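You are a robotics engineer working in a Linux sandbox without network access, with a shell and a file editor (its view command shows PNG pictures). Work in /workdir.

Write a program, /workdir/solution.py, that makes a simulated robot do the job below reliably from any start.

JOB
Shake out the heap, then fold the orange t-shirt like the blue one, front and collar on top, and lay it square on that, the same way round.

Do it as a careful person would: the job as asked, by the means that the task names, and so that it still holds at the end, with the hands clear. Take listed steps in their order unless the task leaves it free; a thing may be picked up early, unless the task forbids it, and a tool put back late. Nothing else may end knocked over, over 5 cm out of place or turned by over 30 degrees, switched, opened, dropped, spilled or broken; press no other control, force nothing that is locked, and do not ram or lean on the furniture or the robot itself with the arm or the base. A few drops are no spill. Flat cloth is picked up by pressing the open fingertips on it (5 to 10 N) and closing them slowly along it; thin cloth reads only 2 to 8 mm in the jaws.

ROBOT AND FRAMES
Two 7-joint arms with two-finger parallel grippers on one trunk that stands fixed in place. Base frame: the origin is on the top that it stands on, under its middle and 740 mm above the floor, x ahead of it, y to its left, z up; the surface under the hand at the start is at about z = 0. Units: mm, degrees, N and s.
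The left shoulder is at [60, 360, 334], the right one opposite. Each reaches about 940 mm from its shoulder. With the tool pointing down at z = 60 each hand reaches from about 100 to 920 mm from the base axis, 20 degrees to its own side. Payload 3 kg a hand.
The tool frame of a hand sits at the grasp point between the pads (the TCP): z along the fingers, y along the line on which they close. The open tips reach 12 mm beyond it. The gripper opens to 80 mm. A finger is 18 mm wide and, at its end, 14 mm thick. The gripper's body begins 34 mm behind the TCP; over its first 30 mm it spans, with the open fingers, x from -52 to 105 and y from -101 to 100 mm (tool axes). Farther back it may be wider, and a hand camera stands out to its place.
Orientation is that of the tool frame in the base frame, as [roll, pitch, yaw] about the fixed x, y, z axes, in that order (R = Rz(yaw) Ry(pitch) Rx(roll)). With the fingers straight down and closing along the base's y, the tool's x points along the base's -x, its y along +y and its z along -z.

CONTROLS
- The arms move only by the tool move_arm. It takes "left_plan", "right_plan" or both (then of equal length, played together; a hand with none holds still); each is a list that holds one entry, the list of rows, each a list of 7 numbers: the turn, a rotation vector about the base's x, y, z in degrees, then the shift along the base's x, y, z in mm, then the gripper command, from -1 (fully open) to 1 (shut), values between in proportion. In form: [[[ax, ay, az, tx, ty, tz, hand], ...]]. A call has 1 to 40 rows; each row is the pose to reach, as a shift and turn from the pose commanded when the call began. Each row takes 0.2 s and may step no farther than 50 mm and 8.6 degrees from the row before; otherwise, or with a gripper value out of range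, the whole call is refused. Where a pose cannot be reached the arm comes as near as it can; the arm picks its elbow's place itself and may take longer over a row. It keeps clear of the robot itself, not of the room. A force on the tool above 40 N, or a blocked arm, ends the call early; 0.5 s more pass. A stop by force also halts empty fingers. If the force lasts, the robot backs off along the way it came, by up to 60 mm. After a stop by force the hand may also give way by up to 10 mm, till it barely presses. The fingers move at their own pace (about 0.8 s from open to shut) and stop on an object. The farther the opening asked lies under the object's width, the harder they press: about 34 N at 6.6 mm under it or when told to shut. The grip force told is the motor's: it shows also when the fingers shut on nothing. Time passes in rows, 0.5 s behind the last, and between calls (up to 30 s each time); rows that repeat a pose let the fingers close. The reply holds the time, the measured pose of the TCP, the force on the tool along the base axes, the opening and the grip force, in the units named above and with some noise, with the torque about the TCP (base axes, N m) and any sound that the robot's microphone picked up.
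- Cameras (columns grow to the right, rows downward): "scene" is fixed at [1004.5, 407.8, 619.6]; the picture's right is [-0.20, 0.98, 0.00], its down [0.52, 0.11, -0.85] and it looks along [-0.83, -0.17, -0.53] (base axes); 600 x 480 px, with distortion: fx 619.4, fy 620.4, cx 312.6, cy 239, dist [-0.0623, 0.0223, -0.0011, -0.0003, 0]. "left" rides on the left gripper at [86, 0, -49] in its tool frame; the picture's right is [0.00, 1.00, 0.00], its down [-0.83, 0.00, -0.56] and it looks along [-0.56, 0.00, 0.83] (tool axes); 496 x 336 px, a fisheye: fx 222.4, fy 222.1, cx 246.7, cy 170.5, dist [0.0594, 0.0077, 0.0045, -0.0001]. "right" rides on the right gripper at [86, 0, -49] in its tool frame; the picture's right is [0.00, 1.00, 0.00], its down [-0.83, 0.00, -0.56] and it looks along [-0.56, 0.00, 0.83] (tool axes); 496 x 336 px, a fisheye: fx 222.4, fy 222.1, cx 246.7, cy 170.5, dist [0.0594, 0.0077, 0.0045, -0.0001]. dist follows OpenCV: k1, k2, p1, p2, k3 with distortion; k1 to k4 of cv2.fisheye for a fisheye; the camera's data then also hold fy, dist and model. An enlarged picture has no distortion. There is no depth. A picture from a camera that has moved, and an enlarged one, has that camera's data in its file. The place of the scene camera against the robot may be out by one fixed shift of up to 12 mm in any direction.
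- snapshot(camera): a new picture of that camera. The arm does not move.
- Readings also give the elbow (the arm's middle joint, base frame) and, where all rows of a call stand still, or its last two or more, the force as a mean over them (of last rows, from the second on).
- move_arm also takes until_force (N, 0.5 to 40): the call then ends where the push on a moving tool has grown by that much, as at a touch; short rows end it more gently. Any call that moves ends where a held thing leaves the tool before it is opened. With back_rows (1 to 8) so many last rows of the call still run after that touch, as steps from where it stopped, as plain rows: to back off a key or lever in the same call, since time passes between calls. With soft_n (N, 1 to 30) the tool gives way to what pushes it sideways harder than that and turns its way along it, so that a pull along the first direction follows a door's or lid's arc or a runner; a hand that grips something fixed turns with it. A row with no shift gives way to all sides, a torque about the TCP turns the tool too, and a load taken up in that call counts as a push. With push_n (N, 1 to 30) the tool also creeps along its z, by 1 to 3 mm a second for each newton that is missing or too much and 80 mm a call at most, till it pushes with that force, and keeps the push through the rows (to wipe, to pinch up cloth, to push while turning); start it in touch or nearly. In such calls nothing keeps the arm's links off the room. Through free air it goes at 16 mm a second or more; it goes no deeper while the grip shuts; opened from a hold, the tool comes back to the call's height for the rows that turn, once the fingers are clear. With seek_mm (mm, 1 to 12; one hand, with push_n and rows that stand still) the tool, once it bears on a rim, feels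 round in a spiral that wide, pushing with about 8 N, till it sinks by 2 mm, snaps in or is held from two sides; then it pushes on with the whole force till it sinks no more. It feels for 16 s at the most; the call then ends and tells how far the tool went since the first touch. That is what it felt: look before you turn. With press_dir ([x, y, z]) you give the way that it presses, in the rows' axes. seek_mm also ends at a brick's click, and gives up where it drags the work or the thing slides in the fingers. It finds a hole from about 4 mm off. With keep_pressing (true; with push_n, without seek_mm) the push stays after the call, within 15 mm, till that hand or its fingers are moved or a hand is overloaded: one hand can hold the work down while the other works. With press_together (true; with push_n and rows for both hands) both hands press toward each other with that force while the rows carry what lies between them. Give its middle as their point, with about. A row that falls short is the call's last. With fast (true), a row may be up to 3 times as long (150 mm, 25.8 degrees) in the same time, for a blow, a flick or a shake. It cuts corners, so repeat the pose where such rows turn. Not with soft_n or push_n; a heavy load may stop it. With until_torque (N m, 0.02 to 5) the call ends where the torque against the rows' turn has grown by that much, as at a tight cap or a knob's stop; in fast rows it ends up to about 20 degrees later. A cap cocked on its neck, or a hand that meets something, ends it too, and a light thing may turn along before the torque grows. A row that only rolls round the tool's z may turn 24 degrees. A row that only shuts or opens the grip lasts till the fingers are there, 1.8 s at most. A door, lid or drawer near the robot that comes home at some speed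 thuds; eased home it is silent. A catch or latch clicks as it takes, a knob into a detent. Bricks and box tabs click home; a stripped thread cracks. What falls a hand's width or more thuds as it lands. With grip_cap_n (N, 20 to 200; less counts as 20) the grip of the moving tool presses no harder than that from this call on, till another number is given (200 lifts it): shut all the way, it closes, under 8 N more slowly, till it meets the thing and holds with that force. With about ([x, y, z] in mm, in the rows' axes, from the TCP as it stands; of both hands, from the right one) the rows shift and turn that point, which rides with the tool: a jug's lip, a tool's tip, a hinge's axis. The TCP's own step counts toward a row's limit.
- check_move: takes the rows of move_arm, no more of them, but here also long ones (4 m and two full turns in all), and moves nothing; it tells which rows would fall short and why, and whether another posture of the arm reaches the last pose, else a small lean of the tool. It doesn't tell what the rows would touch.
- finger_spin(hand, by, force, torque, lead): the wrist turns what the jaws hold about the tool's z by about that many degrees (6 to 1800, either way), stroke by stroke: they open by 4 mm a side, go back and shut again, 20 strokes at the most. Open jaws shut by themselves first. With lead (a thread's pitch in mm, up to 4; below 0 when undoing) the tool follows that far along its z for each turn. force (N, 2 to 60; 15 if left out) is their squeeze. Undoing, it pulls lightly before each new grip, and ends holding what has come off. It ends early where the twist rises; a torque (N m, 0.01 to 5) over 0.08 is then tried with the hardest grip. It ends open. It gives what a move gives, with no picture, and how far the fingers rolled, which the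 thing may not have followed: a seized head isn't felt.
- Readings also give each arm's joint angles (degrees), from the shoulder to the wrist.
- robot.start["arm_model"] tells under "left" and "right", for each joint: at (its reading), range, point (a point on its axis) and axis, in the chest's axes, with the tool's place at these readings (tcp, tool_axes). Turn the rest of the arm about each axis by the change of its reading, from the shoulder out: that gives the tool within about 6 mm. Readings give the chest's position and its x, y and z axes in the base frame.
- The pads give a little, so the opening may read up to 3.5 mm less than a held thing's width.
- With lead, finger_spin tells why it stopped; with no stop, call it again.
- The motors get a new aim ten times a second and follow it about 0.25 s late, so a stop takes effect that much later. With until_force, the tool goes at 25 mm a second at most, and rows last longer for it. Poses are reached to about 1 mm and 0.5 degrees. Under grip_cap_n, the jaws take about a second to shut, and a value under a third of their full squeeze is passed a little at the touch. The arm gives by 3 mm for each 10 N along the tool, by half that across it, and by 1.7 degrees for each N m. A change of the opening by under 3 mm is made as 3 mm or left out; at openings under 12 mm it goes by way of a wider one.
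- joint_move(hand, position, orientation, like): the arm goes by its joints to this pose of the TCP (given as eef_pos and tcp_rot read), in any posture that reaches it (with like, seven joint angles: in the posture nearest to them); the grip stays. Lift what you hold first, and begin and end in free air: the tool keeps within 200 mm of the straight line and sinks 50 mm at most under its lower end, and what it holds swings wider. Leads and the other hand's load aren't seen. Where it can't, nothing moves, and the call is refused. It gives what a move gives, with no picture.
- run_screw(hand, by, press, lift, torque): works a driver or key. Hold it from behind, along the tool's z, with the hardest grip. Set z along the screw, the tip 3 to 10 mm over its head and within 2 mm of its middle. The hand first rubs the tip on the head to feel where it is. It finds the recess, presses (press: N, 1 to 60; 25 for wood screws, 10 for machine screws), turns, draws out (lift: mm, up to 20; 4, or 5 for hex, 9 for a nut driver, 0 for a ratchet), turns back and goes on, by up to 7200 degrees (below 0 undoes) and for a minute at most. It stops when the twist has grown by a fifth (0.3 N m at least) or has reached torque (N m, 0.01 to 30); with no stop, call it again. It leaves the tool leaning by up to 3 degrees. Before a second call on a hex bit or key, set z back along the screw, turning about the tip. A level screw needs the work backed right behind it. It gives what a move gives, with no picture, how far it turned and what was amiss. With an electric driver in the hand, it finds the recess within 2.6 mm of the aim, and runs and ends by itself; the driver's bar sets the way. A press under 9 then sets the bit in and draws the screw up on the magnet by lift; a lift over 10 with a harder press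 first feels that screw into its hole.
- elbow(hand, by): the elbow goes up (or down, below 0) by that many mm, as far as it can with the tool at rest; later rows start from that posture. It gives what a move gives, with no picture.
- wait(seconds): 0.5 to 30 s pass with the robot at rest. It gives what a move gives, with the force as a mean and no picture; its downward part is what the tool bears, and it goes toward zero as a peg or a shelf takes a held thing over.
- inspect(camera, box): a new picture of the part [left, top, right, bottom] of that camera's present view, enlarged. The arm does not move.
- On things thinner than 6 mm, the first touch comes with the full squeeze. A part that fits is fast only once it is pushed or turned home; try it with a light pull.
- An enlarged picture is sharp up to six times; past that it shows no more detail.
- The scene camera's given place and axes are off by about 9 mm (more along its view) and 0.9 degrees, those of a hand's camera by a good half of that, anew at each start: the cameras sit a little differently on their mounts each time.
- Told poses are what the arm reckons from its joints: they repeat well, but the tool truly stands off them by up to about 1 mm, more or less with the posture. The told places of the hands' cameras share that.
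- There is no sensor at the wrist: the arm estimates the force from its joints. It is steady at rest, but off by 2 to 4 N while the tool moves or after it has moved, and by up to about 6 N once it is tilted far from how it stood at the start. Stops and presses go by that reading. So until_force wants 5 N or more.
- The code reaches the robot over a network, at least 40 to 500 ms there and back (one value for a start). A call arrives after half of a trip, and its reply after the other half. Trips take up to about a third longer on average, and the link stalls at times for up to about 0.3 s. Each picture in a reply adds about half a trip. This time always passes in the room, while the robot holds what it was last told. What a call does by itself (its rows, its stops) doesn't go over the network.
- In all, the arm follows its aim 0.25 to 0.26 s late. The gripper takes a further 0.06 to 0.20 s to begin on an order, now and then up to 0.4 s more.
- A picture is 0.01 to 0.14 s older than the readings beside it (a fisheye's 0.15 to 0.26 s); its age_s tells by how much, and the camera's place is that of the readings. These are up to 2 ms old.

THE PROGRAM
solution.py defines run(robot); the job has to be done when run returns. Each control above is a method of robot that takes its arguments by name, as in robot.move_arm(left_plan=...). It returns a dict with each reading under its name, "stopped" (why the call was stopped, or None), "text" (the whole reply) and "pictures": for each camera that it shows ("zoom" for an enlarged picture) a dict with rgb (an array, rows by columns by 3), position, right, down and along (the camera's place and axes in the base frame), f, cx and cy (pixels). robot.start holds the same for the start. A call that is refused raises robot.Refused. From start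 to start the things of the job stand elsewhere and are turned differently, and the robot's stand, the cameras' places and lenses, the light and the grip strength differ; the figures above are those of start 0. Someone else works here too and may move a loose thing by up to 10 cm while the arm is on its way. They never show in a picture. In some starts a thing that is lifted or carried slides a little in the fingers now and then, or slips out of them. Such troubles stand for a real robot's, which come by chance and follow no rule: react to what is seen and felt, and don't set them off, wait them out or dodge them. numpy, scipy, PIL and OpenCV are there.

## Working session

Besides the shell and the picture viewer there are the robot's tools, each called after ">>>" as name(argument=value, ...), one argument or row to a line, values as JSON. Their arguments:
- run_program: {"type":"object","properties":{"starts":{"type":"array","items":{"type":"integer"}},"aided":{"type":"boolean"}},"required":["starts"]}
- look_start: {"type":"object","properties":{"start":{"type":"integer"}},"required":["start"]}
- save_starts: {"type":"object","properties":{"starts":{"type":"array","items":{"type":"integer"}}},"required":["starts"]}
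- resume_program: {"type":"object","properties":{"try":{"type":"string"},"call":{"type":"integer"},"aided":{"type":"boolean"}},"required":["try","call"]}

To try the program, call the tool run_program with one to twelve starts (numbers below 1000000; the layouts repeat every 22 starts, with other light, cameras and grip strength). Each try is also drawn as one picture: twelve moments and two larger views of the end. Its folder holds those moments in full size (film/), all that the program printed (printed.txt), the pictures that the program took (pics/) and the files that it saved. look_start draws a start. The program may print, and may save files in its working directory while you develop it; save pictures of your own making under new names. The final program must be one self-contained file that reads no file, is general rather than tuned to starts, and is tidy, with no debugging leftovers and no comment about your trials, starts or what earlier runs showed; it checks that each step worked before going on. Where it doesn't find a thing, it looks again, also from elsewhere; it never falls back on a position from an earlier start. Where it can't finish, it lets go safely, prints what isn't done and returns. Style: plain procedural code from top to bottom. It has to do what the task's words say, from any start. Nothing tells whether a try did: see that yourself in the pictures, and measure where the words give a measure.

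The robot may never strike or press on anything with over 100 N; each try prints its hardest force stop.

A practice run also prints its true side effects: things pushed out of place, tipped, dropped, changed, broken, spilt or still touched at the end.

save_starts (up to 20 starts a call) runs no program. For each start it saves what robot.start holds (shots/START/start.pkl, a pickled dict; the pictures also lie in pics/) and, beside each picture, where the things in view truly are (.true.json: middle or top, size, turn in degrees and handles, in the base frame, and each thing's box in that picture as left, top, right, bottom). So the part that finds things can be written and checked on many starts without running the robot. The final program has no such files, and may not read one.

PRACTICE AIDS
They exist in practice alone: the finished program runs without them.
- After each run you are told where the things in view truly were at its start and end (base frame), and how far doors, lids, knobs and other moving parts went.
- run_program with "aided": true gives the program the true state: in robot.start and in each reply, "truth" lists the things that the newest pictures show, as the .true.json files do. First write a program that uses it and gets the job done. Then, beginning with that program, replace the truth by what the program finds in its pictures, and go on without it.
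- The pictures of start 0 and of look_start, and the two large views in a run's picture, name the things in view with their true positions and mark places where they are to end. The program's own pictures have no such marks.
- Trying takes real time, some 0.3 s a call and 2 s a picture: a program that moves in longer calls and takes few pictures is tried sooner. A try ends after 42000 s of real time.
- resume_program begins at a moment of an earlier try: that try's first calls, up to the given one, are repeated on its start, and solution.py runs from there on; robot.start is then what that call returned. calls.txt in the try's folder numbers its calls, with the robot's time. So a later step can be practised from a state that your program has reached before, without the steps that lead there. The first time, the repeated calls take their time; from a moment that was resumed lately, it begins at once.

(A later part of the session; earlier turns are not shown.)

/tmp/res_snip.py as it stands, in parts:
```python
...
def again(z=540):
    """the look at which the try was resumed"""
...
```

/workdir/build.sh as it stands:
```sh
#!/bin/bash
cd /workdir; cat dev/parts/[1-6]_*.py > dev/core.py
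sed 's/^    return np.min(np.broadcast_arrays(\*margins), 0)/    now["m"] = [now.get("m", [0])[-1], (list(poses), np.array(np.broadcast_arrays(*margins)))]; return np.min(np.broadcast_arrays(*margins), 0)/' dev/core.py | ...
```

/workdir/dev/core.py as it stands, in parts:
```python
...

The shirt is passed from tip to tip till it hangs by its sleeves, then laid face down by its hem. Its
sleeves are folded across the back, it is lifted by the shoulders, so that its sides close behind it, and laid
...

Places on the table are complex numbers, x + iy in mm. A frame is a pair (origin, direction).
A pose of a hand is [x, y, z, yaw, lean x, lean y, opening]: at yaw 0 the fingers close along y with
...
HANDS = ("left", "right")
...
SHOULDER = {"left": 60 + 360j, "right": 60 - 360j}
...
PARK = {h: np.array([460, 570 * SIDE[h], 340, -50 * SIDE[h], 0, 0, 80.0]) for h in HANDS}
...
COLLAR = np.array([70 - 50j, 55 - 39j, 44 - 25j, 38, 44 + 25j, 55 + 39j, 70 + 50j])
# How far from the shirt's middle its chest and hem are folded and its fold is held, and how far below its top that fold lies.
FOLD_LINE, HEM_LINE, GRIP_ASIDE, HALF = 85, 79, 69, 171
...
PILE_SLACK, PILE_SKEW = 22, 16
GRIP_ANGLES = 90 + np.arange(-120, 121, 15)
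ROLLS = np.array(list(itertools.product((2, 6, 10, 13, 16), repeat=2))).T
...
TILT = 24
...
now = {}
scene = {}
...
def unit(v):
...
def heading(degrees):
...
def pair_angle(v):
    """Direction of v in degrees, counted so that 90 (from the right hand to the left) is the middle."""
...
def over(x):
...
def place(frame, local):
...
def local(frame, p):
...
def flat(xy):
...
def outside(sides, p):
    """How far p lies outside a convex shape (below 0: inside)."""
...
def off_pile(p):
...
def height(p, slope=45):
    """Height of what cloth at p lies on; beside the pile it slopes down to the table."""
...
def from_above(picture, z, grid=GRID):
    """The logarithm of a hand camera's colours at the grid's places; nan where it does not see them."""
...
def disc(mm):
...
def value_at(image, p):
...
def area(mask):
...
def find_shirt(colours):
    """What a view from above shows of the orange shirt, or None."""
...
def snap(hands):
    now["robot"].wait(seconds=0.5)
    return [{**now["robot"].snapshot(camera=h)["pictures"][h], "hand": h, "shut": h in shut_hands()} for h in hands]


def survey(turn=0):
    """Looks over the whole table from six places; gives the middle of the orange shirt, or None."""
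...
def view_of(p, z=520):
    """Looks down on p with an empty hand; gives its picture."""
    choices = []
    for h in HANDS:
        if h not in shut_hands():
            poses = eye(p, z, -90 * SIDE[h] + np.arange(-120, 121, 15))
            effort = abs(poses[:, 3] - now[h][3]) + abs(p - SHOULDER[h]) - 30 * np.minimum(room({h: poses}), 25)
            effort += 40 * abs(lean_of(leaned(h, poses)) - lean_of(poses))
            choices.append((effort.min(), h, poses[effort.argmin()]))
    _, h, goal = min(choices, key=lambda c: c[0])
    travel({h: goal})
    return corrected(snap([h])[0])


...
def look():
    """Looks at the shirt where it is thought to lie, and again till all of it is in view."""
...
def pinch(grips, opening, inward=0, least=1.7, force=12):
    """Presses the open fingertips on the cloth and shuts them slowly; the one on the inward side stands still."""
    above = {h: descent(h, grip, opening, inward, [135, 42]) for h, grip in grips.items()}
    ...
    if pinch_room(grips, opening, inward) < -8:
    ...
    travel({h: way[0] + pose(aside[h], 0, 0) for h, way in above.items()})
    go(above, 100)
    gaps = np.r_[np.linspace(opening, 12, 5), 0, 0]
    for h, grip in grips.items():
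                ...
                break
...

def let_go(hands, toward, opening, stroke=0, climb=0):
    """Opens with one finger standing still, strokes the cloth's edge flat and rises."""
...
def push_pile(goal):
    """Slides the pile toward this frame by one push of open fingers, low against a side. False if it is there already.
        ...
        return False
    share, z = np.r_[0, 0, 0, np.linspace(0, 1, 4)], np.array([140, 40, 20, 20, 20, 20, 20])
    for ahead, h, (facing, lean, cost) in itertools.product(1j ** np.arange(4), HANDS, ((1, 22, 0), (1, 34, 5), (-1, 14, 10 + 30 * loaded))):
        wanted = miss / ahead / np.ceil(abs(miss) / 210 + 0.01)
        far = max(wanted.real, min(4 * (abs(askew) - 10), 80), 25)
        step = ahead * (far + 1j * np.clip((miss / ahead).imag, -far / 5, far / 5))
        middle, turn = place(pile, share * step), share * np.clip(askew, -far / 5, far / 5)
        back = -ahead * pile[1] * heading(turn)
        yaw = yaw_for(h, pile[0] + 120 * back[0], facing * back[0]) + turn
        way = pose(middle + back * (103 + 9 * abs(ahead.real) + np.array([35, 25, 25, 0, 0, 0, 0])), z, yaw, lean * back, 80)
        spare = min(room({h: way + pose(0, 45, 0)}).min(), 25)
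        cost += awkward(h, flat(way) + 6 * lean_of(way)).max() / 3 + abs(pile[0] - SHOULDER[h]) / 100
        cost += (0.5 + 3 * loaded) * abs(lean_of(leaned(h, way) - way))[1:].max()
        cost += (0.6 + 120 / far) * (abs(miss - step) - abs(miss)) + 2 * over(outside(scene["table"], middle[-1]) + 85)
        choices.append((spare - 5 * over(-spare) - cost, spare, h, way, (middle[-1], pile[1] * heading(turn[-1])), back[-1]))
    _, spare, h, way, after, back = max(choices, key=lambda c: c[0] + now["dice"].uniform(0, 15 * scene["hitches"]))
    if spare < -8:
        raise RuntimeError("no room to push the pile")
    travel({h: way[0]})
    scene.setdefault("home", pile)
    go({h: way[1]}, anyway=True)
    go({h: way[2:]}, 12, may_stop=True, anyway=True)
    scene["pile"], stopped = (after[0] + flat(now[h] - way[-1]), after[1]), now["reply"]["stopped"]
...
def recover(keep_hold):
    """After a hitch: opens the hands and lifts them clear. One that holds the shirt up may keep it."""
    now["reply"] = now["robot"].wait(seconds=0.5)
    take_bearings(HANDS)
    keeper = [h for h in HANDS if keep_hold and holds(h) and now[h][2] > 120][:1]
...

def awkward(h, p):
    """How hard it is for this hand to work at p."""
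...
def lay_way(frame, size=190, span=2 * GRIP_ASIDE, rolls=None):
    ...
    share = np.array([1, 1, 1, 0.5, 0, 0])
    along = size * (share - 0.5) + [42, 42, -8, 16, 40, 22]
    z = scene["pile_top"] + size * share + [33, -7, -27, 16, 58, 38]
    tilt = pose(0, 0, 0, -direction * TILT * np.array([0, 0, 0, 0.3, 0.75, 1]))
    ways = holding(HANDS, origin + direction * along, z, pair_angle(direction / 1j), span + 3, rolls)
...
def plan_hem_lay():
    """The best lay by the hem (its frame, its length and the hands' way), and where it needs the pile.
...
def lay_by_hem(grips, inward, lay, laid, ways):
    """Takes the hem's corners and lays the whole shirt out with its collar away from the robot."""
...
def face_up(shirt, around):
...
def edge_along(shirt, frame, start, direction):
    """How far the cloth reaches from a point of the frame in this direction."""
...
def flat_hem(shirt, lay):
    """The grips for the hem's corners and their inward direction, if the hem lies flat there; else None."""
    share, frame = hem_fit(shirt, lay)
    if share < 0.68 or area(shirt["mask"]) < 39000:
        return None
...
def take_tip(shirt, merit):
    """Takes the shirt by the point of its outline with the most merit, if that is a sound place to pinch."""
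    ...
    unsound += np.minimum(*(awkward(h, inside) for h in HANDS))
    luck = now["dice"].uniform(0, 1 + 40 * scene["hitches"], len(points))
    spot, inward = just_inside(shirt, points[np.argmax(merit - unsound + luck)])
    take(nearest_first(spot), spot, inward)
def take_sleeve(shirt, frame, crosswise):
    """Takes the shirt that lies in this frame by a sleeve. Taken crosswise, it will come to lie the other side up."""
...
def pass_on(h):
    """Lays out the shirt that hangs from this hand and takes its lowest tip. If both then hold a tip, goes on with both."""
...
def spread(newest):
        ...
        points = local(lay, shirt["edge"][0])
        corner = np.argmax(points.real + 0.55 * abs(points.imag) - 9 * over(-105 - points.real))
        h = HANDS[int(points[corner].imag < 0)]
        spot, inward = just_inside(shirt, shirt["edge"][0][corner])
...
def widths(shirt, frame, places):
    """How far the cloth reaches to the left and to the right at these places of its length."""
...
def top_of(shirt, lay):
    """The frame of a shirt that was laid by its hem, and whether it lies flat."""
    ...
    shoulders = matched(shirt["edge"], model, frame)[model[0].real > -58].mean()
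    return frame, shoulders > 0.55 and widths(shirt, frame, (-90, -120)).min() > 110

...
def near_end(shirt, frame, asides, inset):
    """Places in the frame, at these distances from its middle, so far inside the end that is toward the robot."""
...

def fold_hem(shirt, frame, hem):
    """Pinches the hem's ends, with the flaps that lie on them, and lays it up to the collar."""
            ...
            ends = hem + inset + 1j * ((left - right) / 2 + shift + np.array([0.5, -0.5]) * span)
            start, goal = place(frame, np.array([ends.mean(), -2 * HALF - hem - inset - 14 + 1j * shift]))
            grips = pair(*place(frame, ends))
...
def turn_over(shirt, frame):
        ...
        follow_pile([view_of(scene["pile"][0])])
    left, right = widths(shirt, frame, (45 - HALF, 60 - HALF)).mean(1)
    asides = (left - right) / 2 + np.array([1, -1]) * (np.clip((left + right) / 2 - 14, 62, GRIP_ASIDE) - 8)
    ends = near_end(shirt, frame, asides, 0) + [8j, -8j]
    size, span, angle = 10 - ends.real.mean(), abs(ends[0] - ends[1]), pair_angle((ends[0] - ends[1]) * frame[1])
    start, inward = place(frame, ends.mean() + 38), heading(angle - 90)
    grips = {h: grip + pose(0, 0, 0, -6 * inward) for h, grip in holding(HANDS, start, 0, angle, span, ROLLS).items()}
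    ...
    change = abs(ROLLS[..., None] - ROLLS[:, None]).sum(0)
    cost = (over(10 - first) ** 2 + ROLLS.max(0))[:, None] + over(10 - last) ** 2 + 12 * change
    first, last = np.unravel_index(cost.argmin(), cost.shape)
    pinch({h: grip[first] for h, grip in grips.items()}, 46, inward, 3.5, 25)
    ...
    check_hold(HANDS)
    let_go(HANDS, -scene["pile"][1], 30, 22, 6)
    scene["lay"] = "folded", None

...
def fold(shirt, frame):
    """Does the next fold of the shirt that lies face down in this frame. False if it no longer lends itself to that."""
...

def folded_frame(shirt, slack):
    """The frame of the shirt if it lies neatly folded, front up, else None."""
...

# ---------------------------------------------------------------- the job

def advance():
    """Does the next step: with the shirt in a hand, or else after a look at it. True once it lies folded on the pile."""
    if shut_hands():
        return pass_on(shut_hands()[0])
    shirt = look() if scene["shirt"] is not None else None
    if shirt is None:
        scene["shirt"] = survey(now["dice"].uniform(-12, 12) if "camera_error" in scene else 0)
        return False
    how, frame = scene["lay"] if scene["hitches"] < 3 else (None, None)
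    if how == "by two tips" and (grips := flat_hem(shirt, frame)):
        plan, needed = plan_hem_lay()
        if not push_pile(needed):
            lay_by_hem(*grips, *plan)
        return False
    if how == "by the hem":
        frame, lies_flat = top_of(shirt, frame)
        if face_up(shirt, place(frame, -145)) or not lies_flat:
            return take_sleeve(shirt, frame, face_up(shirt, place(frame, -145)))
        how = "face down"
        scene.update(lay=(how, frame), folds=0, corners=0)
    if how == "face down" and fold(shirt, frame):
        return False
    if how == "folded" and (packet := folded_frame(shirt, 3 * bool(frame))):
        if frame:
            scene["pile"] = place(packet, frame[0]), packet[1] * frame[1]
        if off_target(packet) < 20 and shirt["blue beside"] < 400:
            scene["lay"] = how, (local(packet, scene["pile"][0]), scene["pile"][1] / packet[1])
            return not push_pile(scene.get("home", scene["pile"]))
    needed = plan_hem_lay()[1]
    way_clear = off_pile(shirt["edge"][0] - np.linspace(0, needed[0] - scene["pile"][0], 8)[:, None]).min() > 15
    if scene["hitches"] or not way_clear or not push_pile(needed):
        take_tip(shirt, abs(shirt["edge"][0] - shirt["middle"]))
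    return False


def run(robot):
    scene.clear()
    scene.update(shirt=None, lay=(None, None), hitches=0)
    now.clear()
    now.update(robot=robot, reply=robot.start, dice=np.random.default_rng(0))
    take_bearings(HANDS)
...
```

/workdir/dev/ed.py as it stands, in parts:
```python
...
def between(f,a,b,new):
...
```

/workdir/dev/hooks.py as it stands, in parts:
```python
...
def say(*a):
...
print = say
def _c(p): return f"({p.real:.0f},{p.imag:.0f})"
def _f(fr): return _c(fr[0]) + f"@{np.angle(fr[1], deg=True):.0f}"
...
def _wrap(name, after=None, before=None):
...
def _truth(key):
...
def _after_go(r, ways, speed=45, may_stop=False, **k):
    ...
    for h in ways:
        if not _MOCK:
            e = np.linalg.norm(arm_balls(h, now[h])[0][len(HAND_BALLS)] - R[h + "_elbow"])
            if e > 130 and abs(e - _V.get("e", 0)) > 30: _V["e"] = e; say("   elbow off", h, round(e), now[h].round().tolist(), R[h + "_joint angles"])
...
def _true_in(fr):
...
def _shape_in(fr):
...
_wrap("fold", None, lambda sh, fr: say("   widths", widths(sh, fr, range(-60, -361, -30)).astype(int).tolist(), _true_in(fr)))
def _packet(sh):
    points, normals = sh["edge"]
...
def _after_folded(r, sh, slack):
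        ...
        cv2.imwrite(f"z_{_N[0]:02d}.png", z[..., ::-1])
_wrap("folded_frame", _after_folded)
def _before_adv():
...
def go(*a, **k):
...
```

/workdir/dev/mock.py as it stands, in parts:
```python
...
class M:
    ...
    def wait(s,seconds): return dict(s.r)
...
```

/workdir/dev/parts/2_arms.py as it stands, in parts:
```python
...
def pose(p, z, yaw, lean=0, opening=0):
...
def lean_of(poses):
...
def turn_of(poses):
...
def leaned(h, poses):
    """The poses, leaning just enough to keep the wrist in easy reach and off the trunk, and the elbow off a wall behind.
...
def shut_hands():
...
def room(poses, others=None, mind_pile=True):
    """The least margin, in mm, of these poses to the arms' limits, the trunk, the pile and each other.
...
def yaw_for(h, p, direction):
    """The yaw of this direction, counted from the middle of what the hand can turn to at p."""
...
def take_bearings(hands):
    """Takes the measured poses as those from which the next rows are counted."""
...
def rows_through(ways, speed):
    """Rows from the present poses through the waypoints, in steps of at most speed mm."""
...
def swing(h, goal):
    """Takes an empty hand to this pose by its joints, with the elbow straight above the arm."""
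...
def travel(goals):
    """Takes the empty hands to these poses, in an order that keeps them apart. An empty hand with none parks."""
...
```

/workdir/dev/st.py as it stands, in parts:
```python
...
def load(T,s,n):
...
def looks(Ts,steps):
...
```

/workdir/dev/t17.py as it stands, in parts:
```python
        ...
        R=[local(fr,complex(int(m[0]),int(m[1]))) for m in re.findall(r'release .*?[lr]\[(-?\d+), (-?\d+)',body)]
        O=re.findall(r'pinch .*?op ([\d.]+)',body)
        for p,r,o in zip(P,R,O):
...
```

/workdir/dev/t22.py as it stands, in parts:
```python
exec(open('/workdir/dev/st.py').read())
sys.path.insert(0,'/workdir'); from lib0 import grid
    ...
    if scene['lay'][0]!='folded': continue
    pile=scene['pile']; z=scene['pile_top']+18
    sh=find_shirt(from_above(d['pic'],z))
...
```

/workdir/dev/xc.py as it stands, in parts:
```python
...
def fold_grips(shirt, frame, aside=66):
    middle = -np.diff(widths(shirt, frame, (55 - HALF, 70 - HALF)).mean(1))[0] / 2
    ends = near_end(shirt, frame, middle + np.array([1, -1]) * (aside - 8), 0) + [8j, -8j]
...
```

View /tmp/m.png

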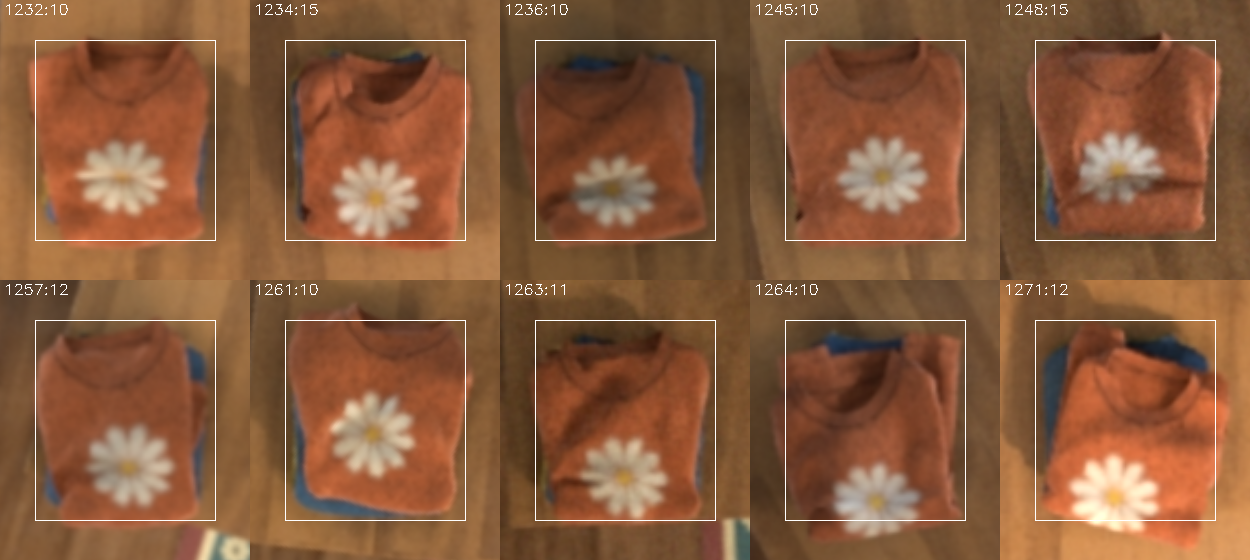

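```bash
cd /workdir && cat > dev/t23.py <<'EOF'
exec(open('/workdir/dev/st.py').read())
import ast
for T,s,n,step,rest in looks(sys.argv[1].split(','),('folded',)):
    d0=load(T,s,n-1); fr=scene['lay'][1]; sh0=d0['shirt']; hn=height(fr[0])
    e=near_end(sh0,fr,(-60,60),0).real; P=local(fr,d0['P']) if d0['P'] is not None else np.zeros(5); tp=[edge_along(sh0,fr,a-100,1)-100 for a in (60j,-60j)]
    d=load(T,s,n); pile=scene['pile']; sh=find_shirt(from_above(d['pic'],scene['pile_top']+18))
    txt=open(f'/workdir/runs/{T}_start{s}/log.txt').read(); txt=txt[:txt.index(f'\nL{n} ')]
    rel=np.array([ast.literal_eval(x) for x in re.findall(r'[lr](\[.*?\])',re.findall(r'release.*',txt)[-1])],float)
    pl=re.findall(r'   pinch.*',txt)[-1]; ops=re.findall(r'op ([\d.]+)',pl)
    p,nr=local(pile,sh['edge'][0]),sh['edge'][1]/pile[1]; D=1j**np.arange(4)
    a2=np.angle((unit(np.roll(p,-5)-np.roll(p,5))**4).mean(),deg=True)/4
    med=np.array([np.median((p/k).real[(nr/k).real>.7]) for k in D]); h=local(pile,flat(rel).mean())
    print(s,f'on {hn:.0f} neck {P[4].real:.0f} hem {P[:2].real.round()} top {tp} fold {e} turn {np.angle(-pile[1]/fr[1],deg=True):.0f} ops',*ops,f'| hands {h.real:.0f} tilt {(lean_of(rel).mean()/pile[1]).real:.0f} edges',med.round().astype(int),f'fold-hand {-med[2]-h.real:.0f} daisy',np.round(local(pile,sh['print'].mean())) if len(sh['print']) else None,f'ang {a2:.0f}')
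EOF
python3 dev/t23.py 067,068 | sed 's/np.float64//g'
```

```text
1232 on 42 neck -1 hem [-23. -24.] top [(-3.0), (-12.0)] fold [-183. -184.] turn 50 ops 4.6 4.2 | hands -71 tilt -0 edges [ 97  86 106  75] fold-hand -35 daisy (-37+3j) ang 4
1234 on 0 neck -3 hem [  6. -12.] top [(-7.0), (-1.0)] fold [-178. -183.] turn -84 ops 8.2 7.0 | hands -70 tilt 11 edges [ 80  74 107  89] fold-hand -36 daisy (-57+1j) ang -4
1236 on 42 neck -4 hem [7. 3.] top [(4.0), (4.0)] fold [-174. -174.] turn 27 ops 6.7 8.1 | hands -66 tilt 5 edges [ 72 101 104  66] fold-hand -38 daisy (-51+11j) ang 9
1245 on 43 neck -2 hem [-14. -22.] top [(-1.0), (-8.0)] fold [-177. -180.] turn 36 ops 6.8 6.3 | hands -70 tilt -0 edges [ 92  89 105  86] fold-hand -36 daisy (-35-8j) ang 3
1248 on 43 neck 6 hem [ -5. -18.] top [(-14.0), (-4.0)] fold [-170. -179.] turn 17 ops 6.4 3.7 | hands -67 tilt -0 edges [100  85  95  86] fold-hand -27 daisy (-26+7j) ang 2
1257 on 42 neck -1 hem [ -5. -80.] top [(-3.0), (-14.0)] fold [-173. -164.] turn 61 ops 6.1 7.2 | hands -67 tilt -0 edges [87 81 92 74] fold-hand -25 daisy (-45-8j) ang -1
1261 on 42 neck 2 hem [0. 9.] top [(5.0), (-7.0)] fold [-160. -166.] turn 41 ops 6.9 3.6 | hands -65 tilt -22 edges [104  79  86  86] fold-hand -21 daisy (-14+4j) ang -3
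1263 on 42 neck -9 hem [18.  1.] top [(9.0), (14.0)] fold [-159. -173.] turn 29 ops 5.2 6.7 | hands -66 tilt -0 edges [ 78  85 106  77] fold-hand -40 daisy (-57+0j) ang 3
1264 on 0 neck -6 hem [33. 29.] top [(31.0), (39.0)] fold [-166. -173.] turn 93 ops 7.3 7.3 | hands -67 tilt 8 edges [ 69  95 119  82] fold-hand -51 daisy (-81+0j) ang 5
1271 on 0 neck -3 hem [42. 24.] top [(1.0), (31.0)] fold [-163. -169.] turn -75 ops 7.3 7.8 | hands -65 tilt 1 edges [ 64  67 112  93] fold-hand -47 daisy (-75+11j) ang -16
```

```bash
cd /workdir && cp -r dev/parts dev/parts_068 && cat > /tmp/p.py <<'EOF'
import sys; sys.path.insert(0,'/workdir/dev'); from ed import *
between('1_','The shirt is passed from tip','Places on the table','''The shirt is shaken and passed from tip to tip till it hangs by its sleeves, and is then laid face down by its hem.
Its sides are folded across the back and its hem up to the collar. Both hands take it by that fold and lay it on the
pile, front and collar on top. A pile that is in the way, or out of one hand's reach, is slid aside for the work and
back afterwards. Every step is chosen from a new picture; a shirt that does not lie neatly is shaken out again.

''')
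between('1_','# How far from the shirt\'s middle its chest','CHEST =','''# The folded shirt's box, from its middle toward the collar, the left, the fold and the right.
FOLDED_BOX = np.array([100, 90, 100, 90])
# How far from the shirt's middle line its chest and its hem are folded and its last fold is held.
FOLD_LINE, HEM_LINE, GRIP_ASIDE = 85, 79, 69
# How far below the shirt's top its last fold, its print and its chest lie.
HALF, PRINT = 187, 145
''')
between('1_','GRIP_ANGLES =','CELL =','''# The directions that are tried for a grip, and the outward rolls that are tried for two hands close together.
GRIP_ANGLES = 90 + np.arange(-120, 121, 15)
ROLLS = np.array(list(itertools.product((2, 6, 10, 13, 16), repeat=2))).T
# After how many seconds a folded shirt is no longer shaken out again, and the work is given up.
LAST_START, TIME_LIMIT = 1200, 1800

''')
sub('3_','''    now["robot"].wait(seconds=0.5)
''','''    now["reply"] = now["robot"].wait(seconds=0.5)
''')
sub('4_','    go(above, 100)\n','    go(above)\n')
between('4_','    share, z = np.r_[0, 0, 0','    travel({h: way[0]})\n    scene.setdefault','''    share, z = np.r_[0, 0, 0, np.linspace(0, 1, 4)], np.array([140, 40, 20, 20, 20, 20, 20])
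    postures = (1, 22, 0), (1, 34, 5), (1, 46 + 9j, 50), (1, 46 - 9j, 50), (-1, 14, 10 + 30 * loaded)
    for ahead, h, (facing, lean, cost) in itertools.product(1j ** np.arange(4), HANDS, postures):
        wanted = miss / ahead / np.ceil(abs(miss) / 210 + 0.01)
        far = max(wanted.real, min(4 * (abs(askew) - 10), 80), 25)
        step = ahead * (far + 1j * np.clip((miss / ahead).imag, -far / 5, far / 5))
        middle, turn = place(pile, share * step), share * np.clip(askew, -far / 5, far / 5)
        back = -ahead * pile[1] * heading(turn)
        yaw = yaw_for(h, pile[0] + 120 * back[0], facing * back[0]) + turn
        behind = 103 + 9 * abs(ahead.real) + np.array([35, 25, 25, 0, 0, 0, 0])
        way = pose(middle + back * behind, z + abs(lean.imag) / 5, yaw, lean * back, 80 - 3 * abs(lean.imag))
        spare, gain = min(room({h: way}, mind_pile=False).min(), 25), abs(miss) - abs(miss - step)
        cost += awkward(h, flat(way) + 6 * lean_of(way)).max() / 3 + abs(pile[0] - SHOULDER[h]) / 100
        cost += (0.5 + 3 * loaded) * abs(lean_of(leaned(h, way) - way))[1:].max()
        cost += 2 * over(outside(scene["table"], middle[-1]) + 85) - (0.6 + 120 / far) * gain + luck(15)
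        if spare > -12 and (gain > 0 or abs(askew) > PILE_SKEW):
            choices.append((spare - 5 * over(-spare) - cost, h, way, (middle[-1], pile[1] * heading(turn[-1])), back[-1]))
    if not choices:
        raise RuntimeError("no room to push the pile")
    _, h, way, after, back = max(choices, key=lambda c: c[0])
''')
sub('4_','def awkward(h, p):','''def luck(amount, shape=None):
    """Chance, which grows with each hitch in a row, so that a step that failed is done another way."""
    return now["dice"].uniform(0, amount * scene["hitches"], shape)


def awkward(h, p):''')
sub('5_','''    luck = now["dice"].uniform(0, 1 + 40 * scene["hitches"], len(points))
''','')
sub('5_','merit - unsound + luck)','merit - unsound + luck(40, len(points)))')
sub('5_','[42, 42, -8, 16, 40, 22]','[42, 42, -8, 16, 38, 18]')
sub('5_','-direction * TILT * np.array([0, 0, 0, 0.3, 0.75, 1])','-direction * np.array([0, 0, 0, 7, 18, 24])')
sub('5_','share < 0.68 or area(shirt["mask"]) < 39000','share < 0.78 or area(shirt["mask"]) < 46500')
sub('5_','''        corner = np.argmax(points.real + 0.55 * abs(points.imag) - 9 * over(-105 - points.real))
''','''        blunt = value_at(cv2.filter2D(shirt["mask"].astype("f4"), -1, disc(60) / disc(60).sum()), shirt["edge"][0])
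        corner = np.argmax(points.real + 0.3 * abs(points.imag) - 9 * over(-105 - points.real) - 200 * blunt)
''')
sub('6_','widths(shirt, frame, (-90, -120)).min() > 110','widths(shirt, frame, (-90, -120)).max(1).min() > 155')
sub('6_','''def fold_hem(''','''def slope_length(frame):
    """How much longer than it looks from above the shirt is for lying with its neck on the pile."""
    return 0.3 * height(frame[0])


def fold_hem(''')
sub('6_','''    choices = []
    for inset in range(30, 106, 15):''','''    choices, crease = [], slope_length(frame) - HALF
    for inset in range(30, 106, 15):''')
sub('6_','-2 * HALF - hem - inset - 14','2 * crease - hem - inset - 14')
sub('6_','(45 - HALF, 60 - HALF)','(55 - HALF, 70 - HALF)')
sub('6_','''    size, span, angle = 10 - ends.real.mean(), abs(ends[0] - ends[1]), pair_angle((ends[0] - ends[1]) * frame[1])
''','''    size = slope_length(frame) - ends.real.mean() - 2
    span, angle = abs(ends[0] - ends[1]), pair_angle((ends[0] - ends[1]) * frame[1])
''')
sub('6_','+ 12 * change\n','+ 12 * change + luck(10, change.shape)\n')
sub('6_','''    let_go(HANDS, -scene["pile"][1], 30, 22, 6)
''','''    go({h: now[h] + pose(0, 0, 0, opening=15) for h in HANDS}, anyway=True)
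    let_go(HANDS, -scene["pile"][1], 50, 12, 25)
''')
between('6_','def folded_frame(','# ---------------------------------------------------------------- the job','''def side_places(shirt, frame):
    """How far from the frame's origin the shirt's four sides run, and how far their outermost points reach."""
    sides = frame[1] * 1j ** np.arange(4)[:, None]
    reaches, facing = ((shirt["edge"][0] - frame[0]) / sides).real, (shirt["edge"][1] / sides).real
    return np.nanmedian(np.where(facing > 0.7 * facing.max(1, keepdims=True), reaches, np.nan), 1), reaches.max(1)


def folded_frame(shirt):
    """The frame in the middle of the folded shirt, square to its sides."""
    chords = unit(np.roll(shirt["edge"][0], 10) - shirt["edge"][0]) / scene["pile"][1]
    frame = shirt["middle"], scene["pile"][1] * unit((chords**4).mean()) ** 0.25
    return place(frame, side_places(shirt, frame)[0] @ 1j ** np.arange(4) / 2), frame[1]


def faults(shirt, frame, slack):
    """What is amiss with the folded shirt in this frame, by more than slack."""
    runs, reaches = side_places(shirt, frame)
    size, edges = reaches - FOLDED_BOX, side_places(shirt, scene["pile"])[1] - FOLDED_BOX
    if not face_up(shirt, frame[0]):
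        return ["its front is not on top"]
    collar = local(frame, shirt["print"].mean()) + PRINT - FOLDED_BOX[0]
    excess = {"its size differs from the blue one's": abs(size[:2] + size[2:]).max() - 21,
              "a part of it sticks out": (reaches - runs).max() - 16,
              "its collar is out of place": max(abs(collar.real) - 27, abs(collar.imag) - 17),
              "it lies askew": 2 * (abs(np.angle(frame[1] / scene["pile"][1], deg=True)) - 8),
              "it lies off the pile's edges": max(abs(edges).max() - 21, shirt["blue beside"] / 40 - 10)}
    return [fault for fault, amount in excess.items() if amount > slack]


''')
between('6_','def advance():',None,'''def advance():
    """Does the next step: with the shirt in a hand, or else after a look at it. True once no step is left to do."""
    if shut_hands():
        return pass_on(shut_hands()[0])
    shirt = look() if scene["shirt"] is not None else None
    if shirt is None:
        scene["shirt"] = survey(now["dice"].uniform(-12, 12) if "camera_error" in scene else 0)
        return False
    how, frame = scene["lay"] if scene["hitches"] < 3 or scene["lay"][0] == "folded" else (None, None)
    if how == "by two tips" and (grips := flat_hem(shirt, frame)):
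        plan, needed = plan_hem_lay()
        if not push_pile(needed):
            lay_by_hem(*grips, *plan)
        return False
    if how == "by the hem":
        frame, lies_flat = top_of(shirt, frame)
        wrong_side = face_up(shirt, place(frame, -PRINT))
        if wrong_side or not lies_flat:
            return take_sleeve(shirt, frame, wrong_side)
        how = "face down"
        scene.update(lay=(how, frame), folds=0, corners=0)
    if how == "face down" and fold(shirt, frame):
        return False
    if how == "folded" and keep_folded(shirt, frame):
        return not push_pile(scene.get("home", scene["pile"]))
    scene["faults"] = ["it is not folded"]
    needed = plan_hem_lay()[1]
    way_clear = off_pile(shirt["edge"][0] - np.linspace(0, needed[0] - scene["pile"][0], 8)[:, None]).min() > 15
    if scene["hitches"] or not way_clear or not push_pile(needed):
        take_tip(shirt, abs(shirt["edge"][0] - shirt["middle"]))
    return False


def run(robot):
    scene.clear()
    scene.update(shirt=None, lay=(None, None), hitches=0, faults=["it was not found"])
    now.clear()
    now.update(robot=robot, reply=robot.start, dice=np.random.default_rng(0))
    take_bearings(HANDS)
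    finished = False
    while not finished and scene["hitches"] < 8 and now["reply"]["time"] < TIME_LIMIT:
        try:
            finished = advance()
            scene["hitches"] = 0
        except (RuntimeError, robot.Refused) as hitch:
            print("step broken off:", hitch)
            scene["hitches"] += 1
            recover(scene["hitches"] < 2)
    if not finished:
        recover(False)
    if scene["faults"]:
        print("Not done with the orange t-shirt:", "; ".join(scene["faults"]))
    else:
        print("The orange t-shirt lies folded on the blue one.")
    if "home" in scene and abs(scene["home"][0] - scene["pile"][0]) > 2 * PILE_SLACK:
        print("Not done: the pile is not back in its place.")
''')
sub('6_','# ---------------------------------------------------------------- the job','''def keep_folded(shirt, pile_below):
    """Checks the folded shirt; True if it is to stay so. From then on, it tells where the pile is that it hides.

    pile_below is the pile's frame within the shirt's, once the shirt has been kept.
    """
    frame = folded_frame(shirt)
    if pile_below:
        scene["pile"] = place(frame, pile_below[0]), frame[1] * pile_below[1]
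    scene["faults"] = faults(shirt, frame, 8 if pile_below else 0)
    if scene["faults"] and now["reply"]["time"] < LAST_START:
        print("folding it anew:", "; ".join(scene["faults"]))
        scene["lay"] = None, None
        return False
    scene["lay"] = "folded", (local(frame, scene["pile"][0]), scene["pile"][1] / frame[1])
    return True


# ---------------------------------------------------------------- the job''')
h='/workdir/dev/hooks.py'; s=open(h).read(); i=s.index('def _packet'); j=s.index('    if not _MOCK:\n        z = now')
s=s[:i]+'''def _after_folded(r, sh, fr, slack):
    runs, reaches = side_places(sh, fr)
    say("   folded", r or "OK", "size", (reaches[:2] + reaches[2:]).round(), "jut", (reaches - runs).round(), "edges", (side_places(sh, scene["pile"])[1] - FOLDED_BOX).round(), "at", _f((local(scene["pile"], fr[0]), fr[1] / scene["pile"][1])), "print", len(sh["print"]) and _c(local(fr, sh["print"].mean())))
    say("   true", _true_in(scene["pile"]), _shape_in(scene["pile"]), [(t["centre"], t.get("yaw")) for t in _truth("blue")], _f(scene["pile"]))
'''+s[j:]
s=s.replace('_wrap("folded_frame", _after_folded)','_wrap("faults", _after_folded)'); open(h,'w').write(s)
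EOF
python3 /tmp/p.py && ./build.sh && sed -i 's/^    if step==.folded.:$/    print("      ",faults(sh,folded_frame(sh),0),np.round(local(folded_frame(sh),sh["print"].mean())+45))\n&/' dev/t22.py && python3 dev/t22.py 062,067,068 | cut -c1-130; python3 dev/t7.py | cut -c1-120; python3 - <<'EOF'
import re,glob
for f in sorted(glob.glob('/workdir/runs/06[0278]_*/log.txt')):
    for m in re.finditer(r'step=tips mid \S+ area (\d+).*\n   fit \d+ (\S+).*\n(.*)',open(f).read()): print(m[1]+'/'+m[2],end=' ')
EOF
```

```text
1462 dev/core.py
1212 19 fold -13 -10 sq0.39 [ 60  73 119  88] [15 10  8  7] [ 85  78 138  92] fill 0.96 (-78-21j) 4544 31 [(-140-56j), (15-103j), 
       ['its collar is out of place', 'it lies askew', "it lies off the pile's edges"] (-4-21j)
1213 16 fold -18 -18 sq0.37 [ 56  57  72 103] [5 4 4 8] [ 60  67  95 114] fill 0.97 (-54+8j) 1544 962 [(-98+69j), (-123-50j), (31-
       ["its size differs from the blue one's", 'it lies askew', "it lies off the pile's edges"] (-2+8j)
1214 10 fold 3 4 sq0.37 [81 77 93 91] [10  3  2 12] [ 94  81 100  99] fill 0.93 (-25+1j) 3438 0 [(-119+62j), (-92-69j), (96-83j), 
       [] (26+1j)
1215 10 fold 8 6 sq0.54 [ 88  84 118  57] [ 4  7  3 13] [ 93  96 126  67] fill 1.00 (-55+4j) 4631 0 [(-109-62j), (93-31j), (64+94j
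       ["it lies off the pile's edges"] (6+4j)
1217 13 fold 4 4 sq0.30 [109 110 121  86] [35  2 12  6] [137 116 135  98] fill 0.98 (-44+72j) 1488 12 [(-105-86j), (97-69j), (153+
       ['its front is not on top'] (7+72j)
1218 11 fold -0 -1 sq0.37 [101 101  98  93] [11 13  6 11] [113 113 104 105] fill 0.96 (-30-24j) 4662 0 [(-97-67j), (83-103j), (88+
       ["its size differs from the blue one's", 'its collar is out of place', "it lies off the pile's edges"] (13-24j)
1219 13 fold 1 0 sq0.43 [101  90  91  95] [10 19  2  8] [111 109  93 102] fill 0.98 (-36-5j) 4825 0 [(-113-68j), (87-98j), (101+89
       ["its size differs from the blue one's", 'a part of it sticks out'] (4-5j)
1219 14 push -4 -4 sq0.32 [ 96  85 110 103] [12 18  6  6] [107 101 118 112] fill 0.95 (-39-9j) 4625 0 
       ["its size differs from the blue one's", 'a part of it sticks out', "it lies off the pile's edges"] (13-9j)
1220 10 fold 0 -3 sq0.24 [ 51 104 124  36] [ 5 17  7 11] [ 57 120 127  49] fill 1.01 (-95+8j) 1594 2112 [(-113-29j), (47-53j), (50
       ['a part of it sticks out', "it lies off the pile's edges"] (-13+8j)
1223 10 fold 8 15 sq0.31 [ 87  88 127  61] [ 8 10 20 14] [ 94 109 141  91] fill 1.00 (-53+7j) 3919 56 [(-129+52j), (-89-80j), (84-
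       ["its size differs from the blue one's", 'a part of it sticks out', 'it lies askew', "it lies off the pile's edges"] (13+7j
1232 10 fold 7 4 sq0.51 [ 96  87 106  73] [ 8  7  4 14] [101  99 108  84] fill 1.00 (-37-1j) 3775 0 [(-98+62j), (-91-73j), (103-55
       [] (13-1j)
1234 15 fold -5 -4 sq0.58 [ 80  75 106  89] [7 6 3 6] [ 86  81 112  97] fill 0.99 (-57+5j) 4056 0 [(-104-78j), (60-91j), (80+70j),
       [] 5j
1234 16 push -2 -1 sq0.59 [101  65  87  97] [9 8 3 6] [109  71  91 104] fill 1.00 (-36+5j) 4044 0 
       [] (2+5j)
1234 17 push -3 -2 sq0.58 [ 78  63 108  98] [ 7 10  4  4] [ 83  71 113 103] fill 1.00 (-60+7j) 3931 0 
       [] 7j
1236 10 fold 10 9 sq0.54 [ 76 101 102  67] [9 5 4 3] [ 86 112 106  83] fill 0.97 (-49+2j) 3544 0 [(-104+67j), (-86-81j), (77-55j),
       ['it lies askew', "it lies off the pile's edges"] (9+2j)
1245 10 fold 4 3 sq0.55 [ 92  88 105  88] [9 4 2 7] [104  95 107  93] fill 0.98 (-36-6j) 4412 0 [(-93-81j), (88-83j), (68+95j), (-
       [] (16-6j)
1248 15 fold 2 2 sq0.46 [100  83  94  86] [ 6 14  3 12] [108  99  96  96] fill 0.98 (-26+9j) 3850 0 [(-86-75j), (81-92j), (80+95j)
       [] (16+9j)
1257 12 fold -3 -1 sq0.32 [87 81 92 75] [16 10 18 10] [102  91 111  85] fill 0.99 (-44-12j) 4888 0 [(-99+62j), (-91-66j), (106-32j
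       ['a part of it sticks out'] (3-12j)
1257 13 push 7 6 sq0.46 [ 75  82 122  70] [10  5  4 16] [ 89  88 125  85] fill 0.99 (-60-9j) 3738 112 
       ['a part of it sticks out', "it lies off the pile's edges"] (8-9j)
1257 14 push -1 3 sq0.45 [ 87  98 109  55] [ 8  3  5 17] [ 96 102 113  71] fill 0.99 (-48-7j) 4794 0 
       ['a part of it sticks out'] (9-7j)
1261 10 fold -5 -3 sq0.46 [103  82  85  85] [11 11  8 10] [116  89  95  97] fill 0.99 (-14+4j) 4106 0 [(-86-72j), (110-78j), (110+
       [] (22+4j)
1263 11 fold 4 3 sq0.50 [ 78  85 105  76] [ 8 10  2 11] [ 89  96 106  85] fill 0.99 (-57-1j) 3681 0 [(-102+59j), (-95-70j), (69-76
       [] (2-1j)
1263 12 push -0 0 sq0.50 [ 77  84 105  73] [ 6 10  3 14] [ 84  94 108  87] fill 1.01 (-60-3j) 3675 0 
       [] (-1-3j)
1264 10 fold 5 5 sq0.49 [ 73  93 117  81] [11 12  5 12] [ 88 106 124  87] fill 0.99 (-81+2j) 4400 0 [(-95-86j), (81-87j), (63+98j)
       ["it lies off the pile's edges"] (-14+2j)
1271 12 fold -14 -16 sq0.60 [ 71  66 108 101] [16  9  7  3] [ 99  85 129 105] fill 1.01 (-75+7j) 3862 0 [(-130-66j), (45-99j), (96
       ['it lies askew', "it lies off the pile's edges"] (-11+7j)
0 (534-1j) -134  -> (534-1j) -134  neck (525+15j) 0 355 cost 160 ON hem 18.0 20.0 22.0 waist 49 flip 39.0 l-180/12r0/0:2
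1 (186-559j) 148 r-122/34/0 r-122/34/6 r-122/34/12 -> (468-262j) 148 r58/22/0 r58/47/0 neck (466-266j) -45 355 cost 345 
2 (313-495j) 133 r43/14/10 r43/14/18 -> (559-207j) 133 r43/22/0 r43/22/0 neck (527+142j) 23 370 cost 55  hem 17.0 17.0 1
3 (393+16j) -119 r-29/14/0 -> (474-11j) -119 r-29/22/0 neck (465+0j) 0 355 cost 732 ON hem -7.0 4.0 11.0 waist 49 flip 2
4 (626+109j) -140  -> (626+109j) -140  neck (616+104j) 15 400 cost 69 ON hem 27.0 27.0 27.0 waist 49 flip 37.0 l-165/12r
5 (513-10j) -142  -> (513-10j) -142  neck (510+0j) 0 400 cost 125 ON hem 17.0 22.0 22.0 waist 49 flip 56.0 l0/20r0/0:25 
6 (512-5j) -124 l-124/22/0 -> (589+117j) -124 l56/22/0 neck (571+132j) 23 385 cost 180 ON hem 22.0 27.0 27.0 waist 49 fl
7 (431+0j) -137 r43/14/0 l-137/22/0 -> (520+55j) -137 l43/22/0 neck (522+52j) 7 400 cost 120 ON hem 16.0 19.0 22.0 waist
8 (543+169j) -129 l-129/22/0 -> (558+197j) -129 l51/22/0 neck (531+200j) 30 400 cost 115 ON hem 20.0 27.0 27.0 waist 35 
9 (420+41j) -153 l-153/22/2 -> (522+122j) -153 l27/22/0 neck (513+136j) 23 355 cost 227 ON hem 17.0 17.0 17.0 waist 35 f
10 (581+296j) -96 l84/22/0 -> (542+169j) -118 l-118/22/0 neck (546-200j) -30 400 cost 143  hem 25.0 27.0 27.0 waist 40 f
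11 (602+98j) -129  -> (602+98j) -129  neck (585+108j) 23 400 cost 117 ON hem 22.0 24.0 27.0 waist 49 flip 38.0 l-158/12r
12 (415+56j) -127 l-127/22/0 -> (512+142j) -127 l53/22/0 neck (498+136j) 23 355 cost 146 ON hem 9.0 12.0 13.0 waist 33 f
14 (488-22j) -135 l-135/22/0 -> (551+39j) -135 l45/22/0 neck (537+37j) 7 400 cost 105 ON hem 22.0 22.0 22.0 waist 49 fli
15 (463+74j) -138 l-138/22/0 -> (535+169j) -138 l42/22/0 neck (507+177j) 30 355 cost 134 ON hem 22.0 17.0 23.0 waist 34 
17 (365-537j) 136 r46/14/0 r46/14/0 -> (569-217j) 136 r46/22/0 r46/22/0 neck (537+147j) 30 355 cost 46  hem 20.0 18.0 17
19 (525-6j) -131 l-131/22/0 -> (572+75j) -131 l49/22/0 neck (556+89j) 15 400 cost 103 ON hem 22.0 22.0 22.0 waist 49 fli
61/0.95 60/0.97 56/0.89 59/0.98 57/0.96 54/0.96 63/0.99 61/0.99 59/0.97 62/0.99 61/0.97 61/0.96 59/0.96 63/0.96 61/0.96 59/0.94 50/0.86 53/0.88 61/0.98 55/0.98 58/0.99 59/0.99 62/0.99 60/0.97 55/0.97 57/0.97 59/0.98 64/0.97 56/0.98 60/0.98 59/0.91 57/0.97 55/0.86 58/0.95 55/0.81 61/0.97 62/0.99 62/0.88 62/0.98 49/0.72 58/0.95 55/0.95 47/0.53 66/0.76 56/0.90 58/0.99 45/0.89 52/0.81 60/0.98 57/0.91 55/0.99 62/0.95 55/0.94 61/0.97 
```

```bash
cd /workdir && cat > /tmp/p.py <<'EOF'
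import sys; sys.path.insert(0,'/workdir/dev'); from ed import *
sub('1_','187, 145','187, 137')
sub('6_','+ PRINT - FOLDED_BOX[0]','+ PRINT - reaches[0]')
sub('6_','max(abs(collar.real) - 27, abs(collar.imag) - 17)','max(abs(collar.real), abs(collar.imag)) - 17')
EOF
python3 /tmp/p.py; ./build.sh; cat > dev/t24.py <<'EOF'
# pushes without sideways drift, with real IK
exec(open('/workdir/dev/st.py').read())
sys.path.insert(0,'/workdir/dev'); import kin
SC=pickle.load(open('/workdir/dev/scenes_all.pkl','rb'))
now['dice']=np.random.default_rng(0); now['reply']={'stopped':None}
follow_pile=view_of=lambda *a,**k: None
Q={}
class R:
    Refused=KeyError
    def joint_move(hand,position,like,orientation):
        Q[hand],e,a,m=kin.ik(hand,np.array(position),Rotation.from_euler('xyz',orientation,degrees=True).as_matrix(),like,60); print('   jm',hand,Q[hand].round(),round(e),round(m)); raise ValueError
now['robot']=R
def travel(g):
    for h,p in g.items():
        now[h]=leaned(h,p)
        try: swing(h,now[h])
        except ValueError: pass
def go(ways,speed=45,**k):
    for h,rows in rows_through(rows_through(ways,speed),speed*1.08).items():
        E=[]
        for r in rows:
            q0=Q[h]; Q[h],e,a,m=kin.ik(h,r[:3],turn_of(r).as_matrix(),Q[h]); E.append((e,-m,abs(Q[h]-q0).max()))
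        now[h]=rows[-1]; print('      ',rows[-1].round(),Q[h].round(),np.max(E,0).round())
for L in map(int,sys.argv[2:]):
    now.update({h:PARK[h].copy() for h in HANDS})
    scene.clear(); scene.update(SC[L],lay=(None,None),hitches=0); P0=scene['pile']
    for back in (0,1):
        if back: scene['lay']='folded',None; print('BACK')
        for n in range(8):
            P=scene['pile']
            try:
                g=P0 if back else plan_hem_lay()[1]
                if not push_pile(g): break
            except RuntimeError as e: print(L,e,np.round(g[0])); break
            d=local(P,scene['pile'][0]); k=float(sys.argv[1]); d=d.real+1j*k*d.imag if abs(d.real)>abs(d.imag) else k*d.real+1j*d.imag
            scene['pile']=place(P,d),scene['pile'][1]; print(L,'pile',np.round(scene['pile'][0]),round(np.angle(scene['pile'][1],deg=True)),'goal',np.round(g[0]))
EOF
python3 dev/t24.py 0 1
```

```text
1462 dev/core.py
   jm right [-74.  -1. -15. 151.  20.  61.  18.] 0 23
       [ 118. -667.   40. -122.  -18.  -29.   80.] [-66.  17. -19. 150.  34.  48.   6.] [  0. -23.   7.]
       [ 272. -497.   20. -122.  -18.  -29.   80.] [-31.  14. -11. 164.  78.  37.   3.] [  0. -10.   2.]
       [ 248. -535.  140. -122.  -14.  -30.   80.] [-54. -16.  -4. 169.  35.  51.  37.] [ 0. -5. 18.]
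1 pile (293-389j) 148 goal (492-277j)
   jm right [-64. -13.  -2. 168.  34.  65.  30.] 0 6
       [ 225. -497.   42. -122.  -17.  -44.   53.] [-52.  12.  -7. 164.  50.  50.  14.] [ 0. -6.  9.]
       [ 309. -402.   22. -122.  -17.  -44.   53.] [-25.  17.  -5. 163.  82.  48.  10.] [  0. -10.   4.]
       [ 285. -440.  142. -122.   -5.  -45.   53.] [-39. -13.  -4. 168.  40.  62.  49.] [ 0. -6. 17.]
1 pile (346-304j) 148 goal (492-277j)
   jm left [  71.   22.    4.  123.  -28.   25. -113.] 0 51
       [ 231. -231.   40. -212.  -19.   12.   80.] [ 68.  37.   4. 116. -60.  19. -85.] [  0. -52.  11.]
       [ 355. -284.   20. -212.  -19.   12.   80.] [  55.   51.   11.   96.  -54.   23. -104.] [  0. -48.   4.]
       [ 317. -260.  140. -212.  -19.   12.   80.] [  53.   31.   16.  110.  -46.   28. -108.] [  0. -51.   6.]
1 pile (438-362j) 148 goal (492-277j)
   jm right [-30. -11.  -1. 165.  57.  41.  41.] 0 9
       [ 370. -470.   40. -122.  -18.  -29.   80.] [-27.  13.   0. 158.  81.  34.  17.] [  0. -11.   8.]
       [ 447. -374.   20. -122.  -18.  -29.   80.] [-18.  21.  11. 148.  99.  27.  18.] [  0. -18.   2.]
       [ 423. -413.  140. -122.  -18.  -29.   80.] [-19.  -7.   4. 161.  69.  35.  45.] [  0. -13.  10.]
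1 pile (490-279j) 148 goal (502-287j)
BACK
   jm right [ 28.  24.  -3. 114. -12.  62. -26.] 0 60
       [ 558. -171.   40.   58.   12.   19.   80.] [ 26.  34.  -2. 115. -14.  50. -23.] [  0. -59.   4.]
       [ 405. -340.   20.   58.   12.   19.   80.] [ -4.  19.   9. 151. -42.  31. -13.] [  0. -23.   3.]
       [ 429. -301.  140.   58.   12.   19.   80.] [  1.  -0.  13. 150. -20.  49. -28.] [  0. -24.   7.]
1 pile (384-448j) 148 goal (186-559j)
   jm right [ 11.   3.  -1. 146. -22.  48. -31.] 0 28
       [ 452. -340.   40.   58.   12.   19.   80.] [  6.  19.   0. 145. -31.  35. -23.] [  0. -28.   6.]
       [ 369. -434.   20.   58.   12.   19.   80.] [-28.  17.  15. 156. -61.  29. -12.] [  0. -18.   3.]
       [ 393. -396.  140.   58.   12.   19.   80.] [-16.  -8.  17. 159. -24.  43. -38.] [  0. -15.  13.]
1 pile (331-532j) 148 goal (186-559j)
   jm right [-32.  15.  -0. 127.  -0.  60.  -0.] 0 47
       [ 447. -605.   40.  -32.   19.  -12.   80.] [-32.  27.  -0. 128.   0.  47.  -0.] [  0. -46.   4.]
       [ 322. -552.   20.  -32.   19.  -12.   80.] [-35.  18.  -1. 152.  -2.  32.  -2.] [  0. -22.   2.]
       [ 361. -576.  140.  -32.   19.  -12.   80.] [-35.   2.  -0. 146.  -1.  54.  -2.] [  0. -26.   7.]
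1 pile (239-474j) 148 goal (186-559j)
   jm right [ 16.  -3.   0. 156. -24.  70. -25.] 0 18
       [ 307. -366.   42.   58.   32.   34.   53.] [ 10.  17.   2. 154. -31.  55. -17.] [  0. -18.   7.]
       [ 241. -472.   22.   58.   32.   34.   53.] [-30.  18.  17. 163. -63.  51.  -7.] [  0. -11.   3.]
       [ 265. -433.  142.   58.   32.   34.   53.] [-10. -12.  14. 168. -31.  65. -31.] [ 0. -6. 11.]
1 pile (186-559j) 148 goal (186-559j)
```

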